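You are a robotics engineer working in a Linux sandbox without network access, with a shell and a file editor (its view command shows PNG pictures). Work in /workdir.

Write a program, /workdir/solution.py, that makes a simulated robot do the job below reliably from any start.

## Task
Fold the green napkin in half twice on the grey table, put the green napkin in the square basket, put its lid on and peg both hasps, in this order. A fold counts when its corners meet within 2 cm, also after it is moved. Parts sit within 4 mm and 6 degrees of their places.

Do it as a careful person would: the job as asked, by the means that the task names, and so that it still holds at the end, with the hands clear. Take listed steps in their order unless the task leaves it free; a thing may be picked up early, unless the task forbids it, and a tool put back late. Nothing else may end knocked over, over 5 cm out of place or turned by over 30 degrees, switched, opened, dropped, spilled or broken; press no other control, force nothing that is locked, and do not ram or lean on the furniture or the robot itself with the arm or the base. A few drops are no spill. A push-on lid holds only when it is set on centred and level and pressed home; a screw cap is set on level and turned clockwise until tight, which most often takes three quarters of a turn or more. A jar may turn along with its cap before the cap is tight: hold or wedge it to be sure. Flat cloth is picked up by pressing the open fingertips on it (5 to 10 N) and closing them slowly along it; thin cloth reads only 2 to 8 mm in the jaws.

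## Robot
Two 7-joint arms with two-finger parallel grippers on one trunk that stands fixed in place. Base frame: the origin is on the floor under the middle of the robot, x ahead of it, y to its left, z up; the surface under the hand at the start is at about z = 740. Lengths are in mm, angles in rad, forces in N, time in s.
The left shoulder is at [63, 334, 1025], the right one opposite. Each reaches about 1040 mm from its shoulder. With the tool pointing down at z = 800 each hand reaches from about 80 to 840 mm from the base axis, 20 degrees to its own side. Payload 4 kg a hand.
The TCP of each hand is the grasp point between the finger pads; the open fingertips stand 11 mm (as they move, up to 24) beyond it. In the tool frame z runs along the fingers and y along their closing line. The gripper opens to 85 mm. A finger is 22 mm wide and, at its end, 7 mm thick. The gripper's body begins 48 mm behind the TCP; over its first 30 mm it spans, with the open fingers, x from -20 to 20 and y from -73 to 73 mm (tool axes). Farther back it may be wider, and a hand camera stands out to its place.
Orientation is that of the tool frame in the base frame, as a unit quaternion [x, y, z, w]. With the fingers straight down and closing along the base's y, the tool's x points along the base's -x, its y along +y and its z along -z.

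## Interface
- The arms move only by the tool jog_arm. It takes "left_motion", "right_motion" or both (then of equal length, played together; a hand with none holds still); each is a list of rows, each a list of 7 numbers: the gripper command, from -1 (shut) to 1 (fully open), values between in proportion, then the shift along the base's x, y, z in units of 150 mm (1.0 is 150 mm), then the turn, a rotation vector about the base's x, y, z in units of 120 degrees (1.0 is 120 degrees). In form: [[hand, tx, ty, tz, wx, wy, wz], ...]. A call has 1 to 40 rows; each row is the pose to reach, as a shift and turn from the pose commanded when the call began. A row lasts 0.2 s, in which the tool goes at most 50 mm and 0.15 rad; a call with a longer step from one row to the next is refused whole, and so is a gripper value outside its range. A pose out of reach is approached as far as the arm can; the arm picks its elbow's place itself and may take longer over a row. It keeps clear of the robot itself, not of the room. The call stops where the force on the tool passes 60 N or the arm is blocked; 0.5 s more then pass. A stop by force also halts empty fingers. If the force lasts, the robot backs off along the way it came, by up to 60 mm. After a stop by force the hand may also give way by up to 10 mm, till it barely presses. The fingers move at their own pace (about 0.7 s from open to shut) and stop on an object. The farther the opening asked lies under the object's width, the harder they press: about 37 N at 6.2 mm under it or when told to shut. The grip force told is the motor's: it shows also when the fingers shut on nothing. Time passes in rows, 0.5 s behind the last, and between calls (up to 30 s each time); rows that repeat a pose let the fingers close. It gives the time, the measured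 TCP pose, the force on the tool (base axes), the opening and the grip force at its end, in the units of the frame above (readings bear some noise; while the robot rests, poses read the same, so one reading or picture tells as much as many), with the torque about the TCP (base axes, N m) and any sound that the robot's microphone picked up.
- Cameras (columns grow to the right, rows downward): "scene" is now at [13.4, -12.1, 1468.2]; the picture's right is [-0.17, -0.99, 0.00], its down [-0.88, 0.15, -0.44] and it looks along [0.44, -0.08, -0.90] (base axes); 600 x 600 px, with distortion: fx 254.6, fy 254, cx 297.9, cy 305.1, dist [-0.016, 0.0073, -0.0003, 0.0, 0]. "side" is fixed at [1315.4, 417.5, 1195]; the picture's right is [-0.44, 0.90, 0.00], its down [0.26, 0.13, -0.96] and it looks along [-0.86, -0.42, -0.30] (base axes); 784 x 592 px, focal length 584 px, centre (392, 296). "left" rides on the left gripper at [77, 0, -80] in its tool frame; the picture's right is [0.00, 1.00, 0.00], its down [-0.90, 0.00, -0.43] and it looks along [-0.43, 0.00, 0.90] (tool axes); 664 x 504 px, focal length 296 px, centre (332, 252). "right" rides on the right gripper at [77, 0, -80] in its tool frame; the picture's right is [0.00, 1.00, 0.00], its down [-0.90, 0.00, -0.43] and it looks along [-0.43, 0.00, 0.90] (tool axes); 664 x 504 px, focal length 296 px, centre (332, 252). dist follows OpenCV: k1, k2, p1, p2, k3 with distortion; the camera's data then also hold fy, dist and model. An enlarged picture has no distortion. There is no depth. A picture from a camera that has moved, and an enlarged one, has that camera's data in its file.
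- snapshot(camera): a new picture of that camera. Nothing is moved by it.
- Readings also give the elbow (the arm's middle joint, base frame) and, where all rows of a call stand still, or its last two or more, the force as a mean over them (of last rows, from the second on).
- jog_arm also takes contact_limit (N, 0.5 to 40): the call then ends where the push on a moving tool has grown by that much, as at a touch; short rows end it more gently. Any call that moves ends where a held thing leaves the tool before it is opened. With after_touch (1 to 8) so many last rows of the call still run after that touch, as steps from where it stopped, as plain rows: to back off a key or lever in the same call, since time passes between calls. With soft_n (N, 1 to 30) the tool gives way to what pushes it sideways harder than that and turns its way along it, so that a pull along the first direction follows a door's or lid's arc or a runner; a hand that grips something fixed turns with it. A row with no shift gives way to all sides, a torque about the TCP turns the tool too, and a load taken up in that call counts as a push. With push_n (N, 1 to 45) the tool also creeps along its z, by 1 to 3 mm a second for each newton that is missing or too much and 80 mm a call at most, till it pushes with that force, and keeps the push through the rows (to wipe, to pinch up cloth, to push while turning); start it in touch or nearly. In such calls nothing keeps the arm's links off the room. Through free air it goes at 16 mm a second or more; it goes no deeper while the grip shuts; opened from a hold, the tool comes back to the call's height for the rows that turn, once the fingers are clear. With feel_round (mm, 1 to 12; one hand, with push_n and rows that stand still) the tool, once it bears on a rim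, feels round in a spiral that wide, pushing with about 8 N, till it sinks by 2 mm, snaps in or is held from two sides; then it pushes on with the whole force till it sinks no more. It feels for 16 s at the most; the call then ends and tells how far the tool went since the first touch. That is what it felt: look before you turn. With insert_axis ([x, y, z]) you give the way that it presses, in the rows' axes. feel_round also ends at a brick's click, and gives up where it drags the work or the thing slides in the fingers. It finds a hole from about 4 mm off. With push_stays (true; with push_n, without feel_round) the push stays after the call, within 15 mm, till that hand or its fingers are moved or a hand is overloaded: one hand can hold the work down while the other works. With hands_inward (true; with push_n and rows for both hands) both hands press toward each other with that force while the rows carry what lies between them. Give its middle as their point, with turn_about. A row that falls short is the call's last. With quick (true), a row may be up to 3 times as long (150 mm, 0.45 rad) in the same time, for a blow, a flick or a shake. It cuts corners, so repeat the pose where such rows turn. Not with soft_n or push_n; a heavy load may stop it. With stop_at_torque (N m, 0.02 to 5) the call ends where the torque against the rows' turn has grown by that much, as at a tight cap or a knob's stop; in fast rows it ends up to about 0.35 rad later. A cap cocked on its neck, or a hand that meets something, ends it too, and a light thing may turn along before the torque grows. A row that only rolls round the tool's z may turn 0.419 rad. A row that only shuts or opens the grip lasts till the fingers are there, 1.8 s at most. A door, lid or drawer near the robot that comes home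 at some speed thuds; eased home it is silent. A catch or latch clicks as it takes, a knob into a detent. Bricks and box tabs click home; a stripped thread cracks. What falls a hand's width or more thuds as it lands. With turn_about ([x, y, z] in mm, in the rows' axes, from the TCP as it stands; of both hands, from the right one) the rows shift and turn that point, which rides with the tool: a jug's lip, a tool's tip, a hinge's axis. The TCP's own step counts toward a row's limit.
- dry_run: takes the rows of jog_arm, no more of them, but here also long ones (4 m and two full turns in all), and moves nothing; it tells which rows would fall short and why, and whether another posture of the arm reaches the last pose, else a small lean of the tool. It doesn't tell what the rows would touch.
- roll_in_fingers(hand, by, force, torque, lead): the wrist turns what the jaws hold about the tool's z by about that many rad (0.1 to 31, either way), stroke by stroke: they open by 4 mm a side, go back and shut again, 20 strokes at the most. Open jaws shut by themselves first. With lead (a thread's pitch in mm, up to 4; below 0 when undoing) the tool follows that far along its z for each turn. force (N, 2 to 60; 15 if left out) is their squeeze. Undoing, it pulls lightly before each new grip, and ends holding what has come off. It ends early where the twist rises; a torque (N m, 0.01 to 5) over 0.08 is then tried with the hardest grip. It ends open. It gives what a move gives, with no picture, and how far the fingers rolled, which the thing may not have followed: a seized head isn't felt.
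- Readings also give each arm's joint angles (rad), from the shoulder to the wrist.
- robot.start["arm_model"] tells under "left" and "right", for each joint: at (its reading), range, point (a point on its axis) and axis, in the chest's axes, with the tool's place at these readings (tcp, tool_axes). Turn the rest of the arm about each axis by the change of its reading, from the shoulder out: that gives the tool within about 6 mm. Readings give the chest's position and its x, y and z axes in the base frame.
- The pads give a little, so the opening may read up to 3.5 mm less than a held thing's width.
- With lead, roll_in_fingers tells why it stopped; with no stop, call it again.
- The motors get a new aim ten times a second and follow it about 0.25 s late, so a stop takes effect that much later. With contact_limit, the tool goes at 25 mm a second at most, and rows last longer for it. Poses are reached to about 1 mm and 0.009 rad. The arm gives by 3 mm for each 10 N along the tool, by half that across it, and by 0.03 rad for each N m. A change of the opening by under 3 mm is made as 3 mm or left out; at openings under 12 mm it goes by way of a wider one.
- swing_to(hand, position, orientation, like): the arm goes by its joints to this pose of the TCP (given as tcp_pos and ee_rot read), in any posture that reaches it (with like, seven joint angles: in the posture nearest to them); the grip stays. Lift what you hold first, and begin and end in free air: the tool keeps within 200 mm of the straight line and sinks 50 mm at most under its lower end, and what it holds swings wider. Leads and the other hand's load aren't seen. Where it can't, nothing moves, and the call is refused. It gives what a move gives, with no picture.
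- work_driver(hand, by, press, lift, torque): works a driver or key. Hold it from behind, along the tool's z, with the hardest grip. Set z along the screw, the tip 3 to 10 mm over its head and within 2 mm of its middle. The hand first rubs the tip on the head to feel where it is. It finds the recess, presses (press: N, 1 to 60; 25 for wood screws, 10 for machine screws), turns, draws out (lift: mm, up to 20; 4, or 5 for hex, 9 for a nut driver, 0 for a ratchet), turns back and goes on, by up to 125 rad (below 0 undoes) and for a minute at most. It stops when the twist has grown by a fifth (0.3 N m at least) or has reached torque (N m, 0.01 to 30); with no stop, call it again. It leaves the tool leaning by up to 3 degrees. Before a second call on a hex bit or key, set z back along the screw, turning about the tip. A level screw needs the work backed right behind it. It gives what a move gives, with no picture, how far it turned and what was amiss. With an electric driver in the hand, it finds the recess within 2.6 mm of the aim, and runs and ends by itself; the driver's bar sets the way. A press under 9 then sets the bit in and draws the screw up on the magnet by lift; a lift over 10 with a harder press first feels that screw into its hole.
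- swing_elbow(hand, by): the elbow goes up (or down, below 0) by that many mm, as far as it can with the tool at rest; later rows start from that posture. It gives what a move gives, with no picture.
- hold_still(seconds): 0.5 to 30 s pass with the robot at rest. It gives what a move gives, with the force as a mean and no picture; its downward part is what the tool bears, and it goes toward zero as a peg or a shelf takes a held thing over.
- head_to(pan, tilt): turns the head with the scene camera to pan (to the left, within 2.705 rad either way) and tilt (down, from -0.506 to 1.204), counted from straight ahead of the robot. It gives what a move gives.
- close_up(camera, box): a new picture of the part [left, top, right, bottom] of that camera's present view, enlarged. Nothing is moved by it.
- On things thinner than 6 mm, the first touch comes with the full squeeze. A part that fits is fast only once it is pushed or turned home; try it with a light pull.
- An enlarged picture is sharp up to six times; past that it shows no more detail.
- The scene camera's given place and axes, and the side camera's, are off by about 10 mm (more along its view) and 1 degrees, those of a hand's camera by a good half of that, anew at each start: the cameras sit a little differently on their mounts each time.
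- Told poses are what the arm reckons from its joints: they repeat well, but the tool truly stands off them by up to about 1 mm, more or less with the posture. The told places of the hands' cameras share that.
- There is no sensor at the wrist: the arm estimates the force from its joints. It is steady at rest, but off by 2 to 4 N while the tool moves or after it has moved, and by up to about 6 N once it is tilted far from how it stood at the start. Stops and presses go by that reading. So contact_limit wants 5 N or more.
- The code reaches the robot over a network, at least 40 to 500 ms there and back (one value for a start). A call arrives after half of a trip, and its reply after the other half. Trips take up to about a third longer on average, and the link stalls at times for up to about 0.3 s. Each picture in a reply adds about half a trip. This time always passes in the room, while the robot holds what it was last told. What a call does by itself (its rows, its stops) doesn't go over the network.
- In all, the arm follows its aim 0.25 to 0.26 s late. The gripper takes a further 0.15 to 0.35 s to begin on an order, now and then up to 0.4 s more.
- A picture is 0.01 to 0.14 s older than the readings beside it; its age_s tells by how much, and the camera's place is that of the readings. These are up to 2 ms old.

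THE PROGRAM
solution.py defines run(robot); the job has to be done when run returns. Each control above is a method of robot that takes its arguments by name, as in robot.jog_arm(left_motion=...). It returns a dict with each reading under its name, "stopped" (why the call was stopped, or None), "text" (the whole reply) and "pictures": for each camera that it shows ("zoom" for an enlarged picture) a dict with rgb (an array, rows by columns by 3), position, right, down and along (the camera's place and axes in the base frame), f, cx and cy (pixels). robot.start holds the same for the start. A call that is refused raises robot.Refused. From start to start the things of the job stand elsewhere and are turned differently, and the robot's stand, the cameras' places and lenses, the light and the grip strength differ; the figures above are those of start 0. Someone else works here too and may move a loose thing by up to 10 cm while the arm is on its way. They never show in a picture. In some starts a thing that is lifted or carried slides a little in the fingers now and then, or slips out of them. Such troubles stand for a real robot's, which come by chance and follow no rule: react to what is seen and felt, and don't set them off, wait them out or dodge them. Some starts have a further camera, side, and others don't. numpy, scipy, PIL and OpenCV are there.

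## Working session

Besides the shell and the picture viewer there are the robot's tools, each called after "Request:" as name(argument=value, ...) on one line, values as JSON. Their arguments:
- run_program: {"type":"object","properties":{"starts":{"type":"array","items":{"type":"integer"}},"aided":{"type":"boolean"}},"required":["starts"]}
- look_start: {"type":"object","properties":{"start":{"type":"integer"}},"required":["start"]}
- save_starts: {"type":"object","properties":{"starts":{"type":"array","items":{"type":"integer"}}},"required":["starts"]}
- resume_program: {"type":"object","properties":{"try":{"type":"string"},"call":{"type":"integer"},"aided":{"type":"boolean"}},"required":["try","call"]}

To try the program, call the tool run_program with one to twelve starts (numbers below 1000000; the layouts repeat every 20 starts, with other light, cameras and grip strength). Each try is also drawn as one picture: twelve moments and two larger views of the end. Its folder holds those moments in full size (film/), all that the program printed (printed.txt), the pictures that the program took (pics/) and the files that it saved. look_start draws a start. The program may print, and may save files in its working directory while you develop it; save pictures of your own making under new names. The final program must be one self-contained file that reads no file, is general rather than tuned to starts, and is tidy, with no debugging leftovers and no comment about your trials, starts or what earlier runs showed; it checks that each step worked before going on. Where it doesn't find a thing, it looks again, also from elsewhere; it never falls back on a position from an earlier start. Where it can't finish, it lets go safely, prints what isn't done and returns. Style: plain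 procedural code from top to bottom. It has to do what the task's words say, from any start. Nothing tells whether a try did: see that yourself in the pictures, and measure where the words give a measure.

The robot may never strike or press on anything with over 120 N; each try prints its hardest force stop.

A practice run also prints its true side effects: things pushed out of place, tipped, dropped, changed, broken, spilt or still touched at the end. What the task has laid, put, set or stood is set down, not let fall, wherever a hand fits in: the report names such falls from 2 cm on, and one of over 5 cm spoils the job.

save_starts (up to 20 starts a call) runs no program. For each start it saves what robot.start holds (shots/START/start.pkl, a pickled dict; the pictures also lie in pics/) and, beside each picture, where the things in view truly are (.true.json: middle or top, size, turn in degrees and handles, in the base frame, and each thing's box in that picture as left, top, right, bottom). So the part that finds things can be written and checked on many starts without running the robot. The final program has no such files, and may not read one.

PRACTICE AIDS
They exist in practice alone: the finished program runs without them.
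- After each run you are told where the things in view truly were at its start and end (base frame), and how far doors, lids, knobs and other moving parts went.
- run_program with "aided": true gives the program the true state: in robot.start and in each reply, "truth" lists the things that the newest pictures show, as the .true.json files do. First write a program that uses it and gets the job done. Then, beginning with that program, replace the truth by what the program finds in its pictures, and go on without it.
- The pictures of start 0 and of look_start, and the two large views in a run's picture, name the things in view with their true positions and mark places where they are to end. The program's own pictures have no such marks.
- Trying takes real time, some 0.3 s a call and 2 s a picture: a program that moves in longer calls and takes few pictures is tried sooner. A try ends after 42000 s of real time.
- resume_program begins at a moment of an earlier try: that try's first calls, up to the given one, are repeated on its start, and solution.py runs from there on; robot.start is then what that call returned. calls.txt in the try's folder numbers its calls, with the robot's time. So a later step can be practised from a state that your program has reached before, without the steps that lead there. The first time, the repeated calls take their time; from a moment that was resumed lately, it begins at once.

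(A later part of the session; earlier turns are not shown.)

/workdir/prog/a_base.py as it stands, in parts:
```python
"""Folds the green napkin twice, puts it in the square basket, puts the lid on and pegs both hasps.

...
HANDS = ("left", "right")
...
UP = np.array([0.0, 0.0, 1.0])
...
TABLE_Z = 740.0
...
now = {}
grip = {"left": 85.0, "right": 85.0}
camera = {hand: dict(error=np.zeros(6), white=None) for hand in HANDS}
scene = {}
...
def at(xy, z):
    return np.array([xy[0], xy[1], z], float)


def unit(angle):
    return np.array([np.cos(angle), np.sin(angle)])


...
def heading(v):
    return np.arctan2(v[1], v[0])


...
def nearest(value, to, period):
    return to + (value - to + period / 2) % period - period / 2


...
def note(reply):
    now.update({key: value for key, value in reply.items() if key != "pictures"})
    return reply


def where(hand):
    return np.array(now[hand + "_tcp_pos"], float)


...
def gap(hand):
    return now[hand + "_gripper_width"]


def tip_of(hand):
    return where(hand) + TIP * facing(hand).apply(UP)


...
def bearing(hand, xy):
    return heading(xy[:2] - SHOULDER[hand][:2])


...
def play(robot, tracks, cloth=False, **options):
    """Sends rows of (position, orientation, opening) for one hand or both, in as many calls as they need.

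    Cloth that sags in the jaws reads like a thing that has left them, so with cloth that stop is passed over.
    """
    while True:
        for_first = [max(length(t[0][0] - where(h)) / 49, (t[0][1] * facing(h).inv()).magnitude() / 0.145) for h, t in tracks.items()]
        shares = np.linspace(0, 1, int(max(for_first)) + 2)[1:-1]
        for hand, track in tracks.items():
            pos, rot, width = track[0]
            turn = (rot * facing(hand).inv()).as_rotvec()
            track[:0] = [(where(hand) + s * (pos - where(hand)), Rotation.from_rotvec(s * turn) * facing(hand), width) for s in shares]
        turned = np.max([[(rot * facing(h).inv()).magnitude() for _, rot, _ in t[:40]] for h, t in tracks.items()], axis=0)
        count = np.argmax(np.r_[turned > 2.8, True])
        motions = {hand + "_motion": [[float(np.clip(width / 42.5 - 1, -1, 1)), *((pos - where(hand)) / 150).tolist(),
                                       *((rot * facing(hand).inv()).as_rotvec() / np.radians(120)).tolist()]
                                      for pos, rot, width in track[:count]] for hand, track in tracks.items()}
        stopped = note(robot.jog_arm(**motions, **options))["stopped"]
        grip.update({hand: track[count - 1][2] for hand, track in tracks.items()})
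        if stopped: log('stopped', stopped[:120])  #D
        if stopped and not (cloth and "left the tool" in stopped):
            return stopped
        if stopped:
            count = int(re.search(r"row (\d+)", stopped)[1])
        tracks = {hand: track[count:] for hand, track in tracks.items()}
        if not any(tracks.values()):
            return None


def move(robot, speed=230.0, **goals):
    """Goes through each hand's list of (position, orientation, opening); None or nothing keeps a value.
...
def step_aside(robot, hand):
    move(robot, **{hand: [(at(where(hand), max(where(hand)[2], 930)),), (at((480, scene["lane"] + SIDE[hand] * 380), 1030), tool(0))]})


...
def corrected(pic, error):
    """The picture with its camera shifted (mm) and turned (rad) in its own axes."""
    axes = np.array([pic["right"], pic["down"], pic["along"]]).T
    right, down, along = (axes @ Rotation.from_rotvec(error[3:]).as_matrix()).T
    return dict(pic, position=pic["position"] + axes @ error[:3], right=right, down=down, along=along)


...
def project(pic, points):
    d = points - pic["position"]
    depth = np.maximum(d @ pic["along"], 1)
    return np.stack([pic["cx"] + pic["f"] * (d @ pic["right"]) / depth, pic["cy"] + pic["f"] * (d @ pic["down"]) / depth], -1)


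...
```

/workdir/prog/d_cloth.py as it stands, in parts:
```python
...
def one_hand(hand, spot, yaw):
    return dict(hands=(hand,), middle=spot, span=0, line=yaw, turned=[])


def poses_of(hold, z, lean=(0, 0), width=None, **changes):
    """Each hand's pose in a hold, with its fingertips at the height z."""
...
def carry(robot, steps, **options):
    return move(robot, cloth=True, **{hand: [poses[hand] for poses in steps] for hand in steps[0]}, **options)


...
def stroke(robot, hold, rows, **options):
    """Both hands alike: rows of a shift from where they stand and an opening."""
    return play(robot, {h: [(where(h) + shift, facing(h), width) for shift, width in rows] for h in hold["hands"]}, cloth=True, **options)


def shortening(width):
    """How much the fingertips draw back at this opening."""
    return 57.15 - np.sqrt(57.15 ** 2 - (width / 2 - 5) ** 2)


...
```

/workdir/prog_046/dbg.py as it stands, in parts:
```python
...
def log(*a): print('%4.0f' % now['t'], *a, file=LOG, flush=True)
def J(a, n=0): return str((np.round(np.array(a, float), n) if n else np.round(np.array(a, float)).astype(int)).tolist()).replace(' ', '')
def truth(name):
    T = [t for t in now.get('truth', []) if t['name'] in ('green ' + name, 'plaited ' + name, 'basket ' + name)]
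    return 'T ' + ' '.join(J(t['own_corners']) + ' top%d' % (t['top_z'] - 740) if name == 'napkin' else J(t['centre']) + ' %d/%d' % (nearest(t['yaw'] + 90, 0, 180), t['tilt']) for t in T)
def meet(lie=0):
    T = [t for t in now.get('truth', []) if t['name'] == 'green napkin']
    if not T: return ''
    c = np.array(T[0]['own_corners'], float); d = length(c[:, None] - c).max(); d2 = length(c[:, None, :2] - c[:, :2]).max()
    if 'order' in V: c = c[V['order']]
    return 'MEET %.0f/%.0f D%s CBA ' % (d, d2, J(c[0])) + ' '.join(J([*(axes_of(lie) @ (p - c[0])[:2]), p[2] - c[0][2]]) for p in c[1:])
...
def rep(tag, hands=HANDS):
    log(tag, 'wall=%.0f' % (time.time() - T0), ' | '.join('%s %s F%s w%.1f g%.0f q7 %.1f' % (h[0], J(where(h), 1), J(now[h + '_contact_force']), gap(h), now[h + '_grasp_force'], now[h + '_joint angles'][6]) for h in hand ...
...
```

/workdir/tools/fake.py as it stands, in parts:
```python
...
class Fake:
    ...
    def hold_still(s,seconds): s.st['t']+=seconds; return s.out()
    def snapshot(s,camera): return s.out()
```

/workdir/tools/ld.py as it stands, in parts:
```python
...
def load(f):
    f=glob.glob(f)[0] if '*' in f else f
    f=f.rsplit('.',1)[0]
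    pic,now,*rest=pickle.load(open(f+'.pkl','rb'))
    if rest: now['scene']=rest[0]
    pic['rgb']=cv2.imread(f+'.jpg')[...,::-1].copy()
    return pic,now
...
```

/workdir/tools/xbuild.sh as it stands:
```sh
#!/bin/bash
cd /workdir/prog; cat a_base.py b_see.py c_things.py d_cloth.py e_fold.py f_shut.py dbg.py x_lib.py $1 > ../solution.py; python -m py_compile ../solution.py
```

```bash
cd /workdir; for r in 22 24 29 30 31 32; do python - $r <<'E'
import sys,re,glob
d=sorted(glob.glob('runs/0%s_start*'%sys.argv[1]))[0]
s=open(d+'/solution.py').read()
for n in ('stow','lay'):
    m=list(re.finditer(r'^def %s\(.*?(?=^def |\Z)'%n,s,re.M|re.S))
    if m and sys.argv[1] in ('24','32'): print('#',sys.argv[1],m[-1][0][:2200])
E
done; grep -n "hang" src/chain*.py src/exp1[5-9].py src/exp2*.py | cut -c1-220 | head -20
```

```text
# 24 def stow(robot, corners, basket):
    """Takes the folded napkin by its crease and lays it out on the basket's floor."""
    along = unit(heading(corners[3] - corners[2]))
    inward = np.array([along[1], -along[0]])
    hold = hold_between(corners[3] - 26 * along + 24 * inward, corners[2] + 28 * along + 24 * inward)
    if not pinch(robot, hold, 74, V['squeeze2'], plough=inward, depth=4, splay=V['pre']):
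        return let_go(robot, hold)
    see(robot, 'Tshut')
    carry(robot, [pair(hold, 850, middle=hold["middle"] + 40 * inward), pair(hold, 955, middle=hold["middle"] + 90 * inward)])
    hold["middle"] = hold["middle"] + 90 * inward
    if V['rock']: carry(robot, [pair(hold, 955, splay=V['rock']), pair(hold, 955)])
    see(robot, 'Thang')
    yaw = nearest(basket[1], 0, np.pi / 2)
    bring(robot, hold, 955, basket[0] + 40 * unit(yaw), yaw + np.pi / 2, 955)
    carry(robot, [pair(hold, 895, middle=basket[0] + 92 * unit(yaw))]); see(robot, 'Tover')
    path = ((88, 865, 0), (45, 853, 0.05), (-10, 815, 0.1), (-62, 758, 0.15))
    carry(robot, [pair(hold, z, -lean * unit(yaw), middle=basket[0] + x * unit(yaw)) for x, z, lean in path], speed=150); see(robot, 'Tlaid')
    set_free(robot, hold)
    return True
KEYS = {6: [480, -518, 1078], 26: [483, -404, 1053], 46: [416, -352, 1078], 66: [469, -428, 993], 86: [451, -435, 1067], 9: [420, -345, 1087], 29: [466, -281, 1046], 49: [430, -332, 1078], 69: [472, -413, 1056], 89: [465, -281, 1070], 13: [472, -344, 1054], 33: [432, -329, 1053], 53: [467, -277, 1016]}

DIAG = {6: (-0.31, -0.95), 9: (-0.53, -0.85), 13: (-0.1, -0.99)}

# 32 def lay(robot, hold, end, line, way, run, top, tag):
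    """Lifts till the layers hang together and draws them out on the table."""
    see(robot, tag + 'shut')
    carry(robot, [pair(hold, 770), pair(hold, 840)])
    bring(robot, hold, 840, end - run * way, line, top)
    hold['span'] += 2
    see(robot, tag + 'hang')
    path = ((run - 25, top - 52, 0), (run - 90, top - 62, 0.1), (100, 825, 0.27), (0, 753, 0.45))
    carry(robot, [pair(hold, z, lean * way, middle=end - back * way) for back, z, lean in path], speed=200); see(robot, tag + 'laid')
```

```bash
cd /workdir; for d in $(ls -d runs/024_start* runs/022_start*| head -16); do echo "== $d"; grep -E "## (2shut|2hang|T[a-z]*|FOLD2|END) " $d/log.txt | sed -E 's/p[0-9]+ //; s/, /,/g' | cut -c1-125 | head -6; done 2>/dev/null | grep -B1 "##" | head -50; python - <<'E'
import pickle
for s in (64,8,69,4,24,49,9,0):
    try: print(s, list(pickle.load(open(f'/workdir/shots/{s}/start.pkl','rb'))['pictures']))
    except Exception as e: print(s,e)
E
grep -n "" runs/053_start64/calls.txt | awk '$2>205 && $2<216'; grep -E "LOCATE|CAL|PEGS" runs/053_start64/log.txt | cut -c1-150
```

```text
== runs/022_start19
## 2shut t=196 [[252,-62,676],[247,-98,705],[526,-216,741],[474,-8,741]] open 0.4 top 786.0 dist [46,214,238,247,305,321]
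## 2hang t=201 [[569,-136,741],[702,-160,751],[752,-153,817],[712,-67,741]] open 0.22 top 950.0 dist [83,94,122,136,159,199]
## FOLD2 t=211 [[534,-163,741],[604,-147,743],[525,-180,741],[661,-69,748]] open 0.25 top 794.0 dist [19,72,86,97,158,176]
## Tshut t=229 [[537,-164,741],[607,-143,742],[517,-185,741],[635,-61,744]] open 0.2 top 790.0 dist [29,73,87,99,142,171]
## Thang t=231 [[536,-163,741],[594,-142,742],[516,-190,788],[636,-51,741]] open 0.19 top 860.0 dist [58,62,100,102,150,190]
## Tover t=237 [[596,-309,741],[625,-320,786],[632,-533,877],[715,-364,743]] open 0.18 top 932.0 dist [55,109,131,231,232,265
64 ['scene', 'right', 'left', 'side']
8 ['scene', 'right', 'left', 'side']
69 ['scene', 'right', 'left', 'side']
4 ['scene', 'right', 'left', 'side']
24 ['scene', 'right', 'left', 'side']
49 ['scene', 'right', 'left', 'side']
9 ['scene', 'right', 'left', 'side']
0 ['scene', 'right', 'left', 'side']
102:102 206.4 s jog_arm
103:103 206.6 s snapshot
104:104 210.2 s jog_arm
105:105 210.3 s snapshot
106:106 210.6 s snapshot
107:107 214.2 s jog_arm
  27 CAL [0.681, -6.711, -1.525, 0.004, -0.004, -0.008] 286 333
  27 CAL [-5.098, 6.901, -3.025, 0.001, -0.001, 0.002] 416 585
  31 LOCATE basket 800.0 [571.9,-273.3] 83.5 side 238.7 seen 1.00 T [572,-274,770] 84/0
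  34 PEGS [[326,-347],[333,-221]] T [333,-222,760] -15/0 [326,-348,760] 18/0
  37 LOCATE lid 752.0 [463.5,423.7] -59.3 side 237.7 seen 1.00 T [464,422,759] -59/0
  57 LOCATE lid 752.0 [456.3,430.0] -0.0 side 237.3 seen 1.00 T [457,429,759] 0/0
 206 LOCATE basket 800.0 [572.0,-273.3] 83.5 side 238.7 seen 1.00 T [572,-274,770] 84/0
 262 LOCATE basket 800.0 [569.2,-277.0] 84.0 side 238.8 seen 1.00 T [570,-278,770] 84/0
```

```bash
cd /workdir; cat > prog/x_lib.py <<'E'

def setup(robot):
    note(robot.start)
    V.update(limit=1e9)
    scene.update(lid=(np.array([456.3, 430.0]), 0.0), basket=(np.array([572.0, -273.3]), np.radians(83.5)), near=301.0, lane=94.0)
    for h in HANDS: grip[h] = round(gap(h))
    camera['left'].update(error=np.array([0.681, -6.711, -1.525, 0.004, -0.004, -0.008]))
    camera['right'].update(error=np.array([-5.098, 6.901, -3.025, 0.001, -0.001, 0.002]))
def C3():
    T = [t for t in now.get('truth', []) if t['name'] == 'green napkin']
    if T:
        V['cs'] = np.array(T[0]['own_corners'], float); V['c'] = V['cs'].mean(0)
        if 'order' not in V: V['order'] = list(np.argsort(V['cs'][:, 2] + 1e-3 * V['cs'][:, 0]))
    return V['c']
ZOOMS = []
def zoom(robot, cam, tag, mm=55, shift=(0, 0, 0)):
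    try: pic = note(robot.snapshot(camera=cam))['pictures'][cam]
    except Exception as e: log('nocam', cam); return
    if cam in HANDS: pic = corrected(pic, camera[cam]['error'])
    c = C3() + shift; u, v = project(pic, c); r = mm * pic['f'] / ((c - pic['position']) @ pic['along'])
    try: z = note(robot.close_up(camera=cam, box=[float(u - r), float(v - r), float(u + r), float(v + r)]))['pictures']['zoom']
    except Exception as e: log('nozoom', cam, e); return
    im = z['rgb']; m = min(im.shape[:2]); o = (im.shape[1] - m) // 2; im = np.ascontiguousarray(cv2.resize(im[:m, o:o + m], (400, 400), interpolation=cv2.INTER_AREA))
    cv2.putText(im, '%s %s t%.0f' % (tag, cam, now['t']), (4, 16), 0, 0.55, (255, 0, 0), 2); ZOOMS.append(im)
    ims = ZOOMS + [0 * im] * (-len(ZOOMS) % 4)
    cv2.imwrite('zooms.jpg', np.vstack([np.hstack(ims[i:i + 4]) for i in range(0, len(ims), 4)])[..., ::-1])
    log('Z', tag, cam, meet(), 'tip', J(tip_of('left')), 'w%.1f/%.1f' % (gap('left'), gap('right')))
def gather(robot, hand, pinned, inward, wide, share=1.0, level=TABLE_Z):
    """inner finger's pad at pinned; the outer one comes in from wide; share 1: inner finger stands still"""
    hold = one_hand(hand, pinned, nearest(heading(inward) - np.pi / 2, bearing(hand, pinned), np.pi))
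    def at_opening(width):
        return poses_of(hold, level - shortening(width), middle=pinned - (wide / 2 - share * (wide - width) / 2) * inward)[hand][:2]
    first, rot = at_opening(wide)
    move(robot, **{hand: [(first + z * UP, rot, wide) for z in (80, 40, 6)]})
    widths = np.r_[[wide] * 4, np.linspace(wide, 8, int(wide / 4.4)), 4, 0, 0, 0]
    play(robot, {hand: [(at_opening(max(w, 4))[0] - first + where(hand), rot, order) for w, order in zip(widths, np.r_[widths[1:], 0])]}, cloth=True, push_n=9)
    if gap(hand) > 9: note(robot.hold_still(seconds=1))
    rep('GATHER', [hand]); hold['middle'] = tip_of(hand)[:2]
    return hold
E
cat > prog/x_4.py <<'E'
def run(robot):
    setup(robot)
    zoom(robot, 'side', 'start', 70)
    tip = V['c'][:2].copy(); inward = unit(-0.75 * np.pi)
    step_aside(robot, 'right')
    hold = gather(robot, 'left', tip + 80 * inward, inward, 52)
    zoom(robot, 'side', 'shut', 70)
    carry(robot, [poses_of(hold, 800)], speed=120)
    zoom(robot, 'side', 'up', 70)
    m = np.array([500., 100.])
    carry(robot, [poses_of(hold, 900, middle=hold['middle'] + 50 * inward), poses_of(hold, 990, middle=m)], speed=150)
    zoom(robot, 'side', 'hang', 150, (0, 0, -100)); zoom(robot, 'scene', 'hang', 150, (0, 0, -100))
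    carry(robot, [poses_of(hold, z, middle=m - s * inward) for s, z in ((0, 915), (40, 890), (110, 830), (180, 765), (190, 748))], speed=150)
    zoom(robot, 'side', 'laid', 150, (-60, -60, 0))
    rows = [(0, 0)] * 3 + [(w / 2, w) for w in (14, 23, 32, 41, 50)] + [(25, 50)] * 2
    stroke(robot, hold, [(at(-inward * x, 0), w) for x, w in rows], push_n=6)
    stroke(robot, hold, [(25 * UP, 50), (60 * UP, 50), (100 * UP, 50)])
    zoom(robot, 'side', 'end', 70); zoom(robot, 'scene', 'end', 150, (-80, -80, 0))
E
tools/xbuild.sh x_4.py
```

```text
(no output)
```

Request:
resume_program(try="053_start64", call=106, aided=true)

```text
start 64: the program ran to its end; ended at 239 s after 24 calls; force stops 0; side effects: none; picture: runs/054_start64/film.png
truly, at the start (base frame, mm): green napkin middle [530.0, -9.0, 758.0], its own corners [[501.0, 0.0, 741.0], [434.0, -81.0, 741.0], [612.0, -126.0, 741.0], [640.0, 124.0, 741.0]], 37% lying open; grey table top [635.0, -90.0, 740.0], turned -90.0 degrees; square basket top [572.0, -274.0, 745.0], turned -6.0 degrees; plaited basket middle [572.0, -274.0, 770.0], turned -6.0 degrees; plaited lid middle [464.0, 422.0, 759.0], turned -149.0 degrees; basket peg middle [333.0, -222.0, 760.0], turned -105.0 degrees; basket peg middle [326.0, -348.0, 760.0], turned -72.0 degrees; folded blue t-shirt middle [481.0, -555.0, 771.0], turned -89.0 degrees; folded blue t-shirt middle [480.0, -563.0, 750.0], turned -91.0 degrees
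truly, at the end (base frame, mm): green napkin middle [553.0, 170.0, 748.0], its own corners [[703.0, 253.0, 743.0], [634.0, 234.0, 740.0], [601.0, 132.0, 743.0], [600.0, 129.0, 742.0]], 32% lying open; grey table top [635.0, -90.0, 740.0], turned -90.0 degrees; square basket top [572.0, -274.0, 745.0], turned -6.0 degrees; plaited basket middle [572.0, -274.0, 770.0], turned -6.0 degrees; plaited lid middle [457.0, 429.0, 759.0], turned -90.0 degrees; basket peg middle [333.0, -222.0, 760.0], turned -105.0 degrees; basket peg middle [326.0, -348.0, 760.0], turned -72.0 degrees; folded blue t-shirt middle [481.0, -555.0, 771.0], turned -89.0 degrees; folded blue t-shirt middle [480.0, -563.0, 750.0], turned -91.0 degrees
```

```bash
cd /workdir; cut -c1-220 runs/054_start64/log.txt
```

```text
 211 Z start side MEET 17/17 D[673,273,742] CBA [3,-1,0] [5,-3,1] [16,-5,2] tip [480,310,1026] w50.3/50.3
 224 GATHER wall=1293 l [627.3,216.5,766.7] F[4,1,8] w2.0 g41 q7 0.3
 224 Z shut side MEET 11/9 D[647,248,741] CBA [4,-2,0] [4,-5,3] [0,-9,7] tip [628,217,742] w2.0/50.3
 226 Z up side MEET 39/38 D[652,255,746] CBA [3,-3,0] [-32,-17,11] [-20,-14,15] tip [623,216,794] w2.0/50.3
 229 Z hang side MEET 232/100 D[598,130,746] CBA [0,-4,-1] [-100,-7,208] [-87,-4,213] tip [500,100,991] w2.0/50.3
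 229 Z hang scene MEET 232/100 D[598,130,746] CBA [0,-4,-1] [-100,-7,208] [-87,-4,212] tip [500,100,991] w2.0/50.3
 234 Z laid side MEET 145/145 D[601,132,743] CBA [-1,-3,-1] [34,103,-3] [58,129,6] tip [635,235,747] w2.0/50.3
 238 Z end side MEET 161/161 D[601,132,743] CBA [-1,-3,-1] [33,102,-3] [102,121,0] tip [652,252,843] w49.9/50.3
 238 Z end scene MEET 161/161 D[601,132,743] CBA [-1,-3,-1] [33,102,-3] [102,121,0] tip [652,252,843] w49.9/50.3
```

View /workdir/runs/054_start64/zooms.jpg

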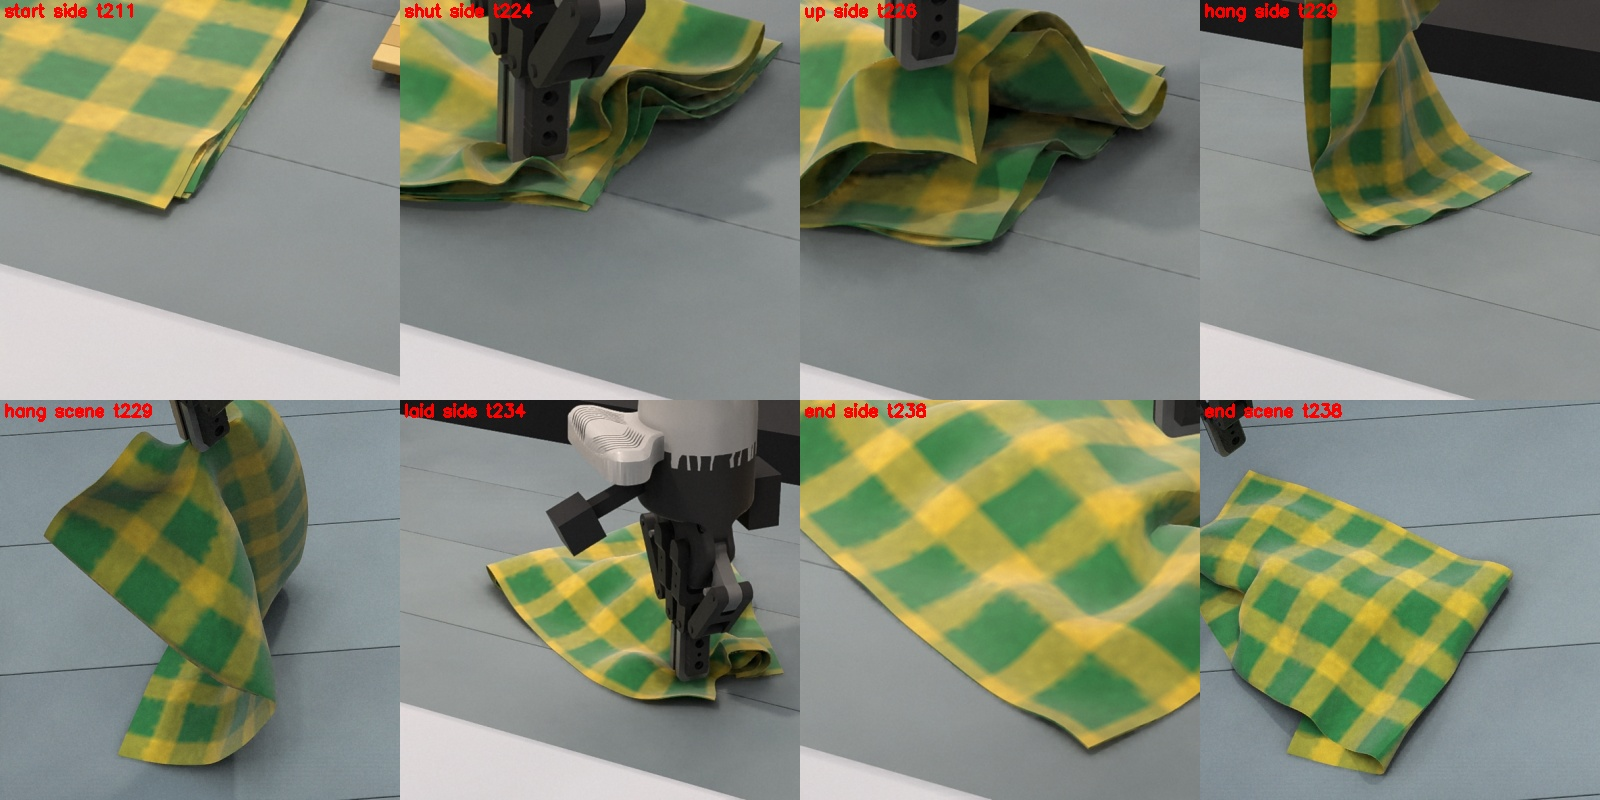

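```bash
cd /workdir; ls prog tools; wc -l prog/*.py; cat prog/v_b.py; cat tools/build.sh tools/xbuild.sh
```

```text
prog:
a_base.py
b_see.py
c_things.py
d_cloth.py
dbg.py
e_fold.py
f_shut.py
v_a.py
v_b.py
x_1.py
x_2.py
x_3.py
x_4.py
x_lib.py

tools:
build.sh
cal.py
crop.py
dry.py
ear2.py
ear3.py
earpic.py
ears.py
ed.py
f1.py
fake.py
flat.py
heap.py
kin.py
l6.py
ld.py
lg.sh
mk.sh
mk7.sh
mk8.sh
mont.py
new.py
off.py
p1.py
rect.py
sum.py
sum2.py
sum3.py
sv.py
t_fake.py
t_hold.py
table.py
tips.py
tr.py
tri.py
xbuild.sh
  317 prog/a_base.py
  122 prog/b_see.py
  135 prog/c_things.py
  271 prog/d_cloth.py
   36 prog/dbg.py
  202 prog/e_fold.py
  148 prog/f_shut.py
   43 prog/v_a.py
    7 prog/v_b.py
   15 prog/x_1.py
   22 prog/x_2.py
   26 prog/x_3.py
   18 prog/x_4.py
   39 prog/x_lib.py
 1401 total

STARTS = [4, 24, 64, 9, 49, 69, 10, 17, 0, 15, 8, 12]
def variant(k):
    i = STARTS.index(k) if k in STARTS else 0
    iron = [((3, 0.78), (3, 0.3), (1, 0.3), (1, 0.78)), ((1, 0.3), (1, 0.78), (3, 0.78), (3, 0.3)), ((1, 0.3), (1, 0.78))][i % 3]
    return dict(iron=iron, limit=340, run=290, lean0=0.0, lean1=0.45, tilt=(0.2, 0.3)[i % 2], attempts=2, slack=2, nolid=True, once=True, over=(-0.1, -0.05)[i // 6],
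                path=((44, 180, 812), (44, 130, 820), (44, 80, 820), (44, 20, 810), (32, -35, 795), (-8, -62, 775), (-62, -72, 753)))
#!/bin/bash
# build.sh variant-file : development build
cd /workdir/prog; cat a_base.py b_see.py c_things.py d_cloth.py e_fold.py f_shut.py dbg.py $1 > ../solution.py; python -m py_compile ../solution.py
#!/bin/bash
cd /workdir/prog; cat a_base.py b_see.py c_things.py d_cloth.py e_fold.py f_shut.py dbg.py x_lib.py $1 > ../solution.py; python -m py_compile ../solution.py
```

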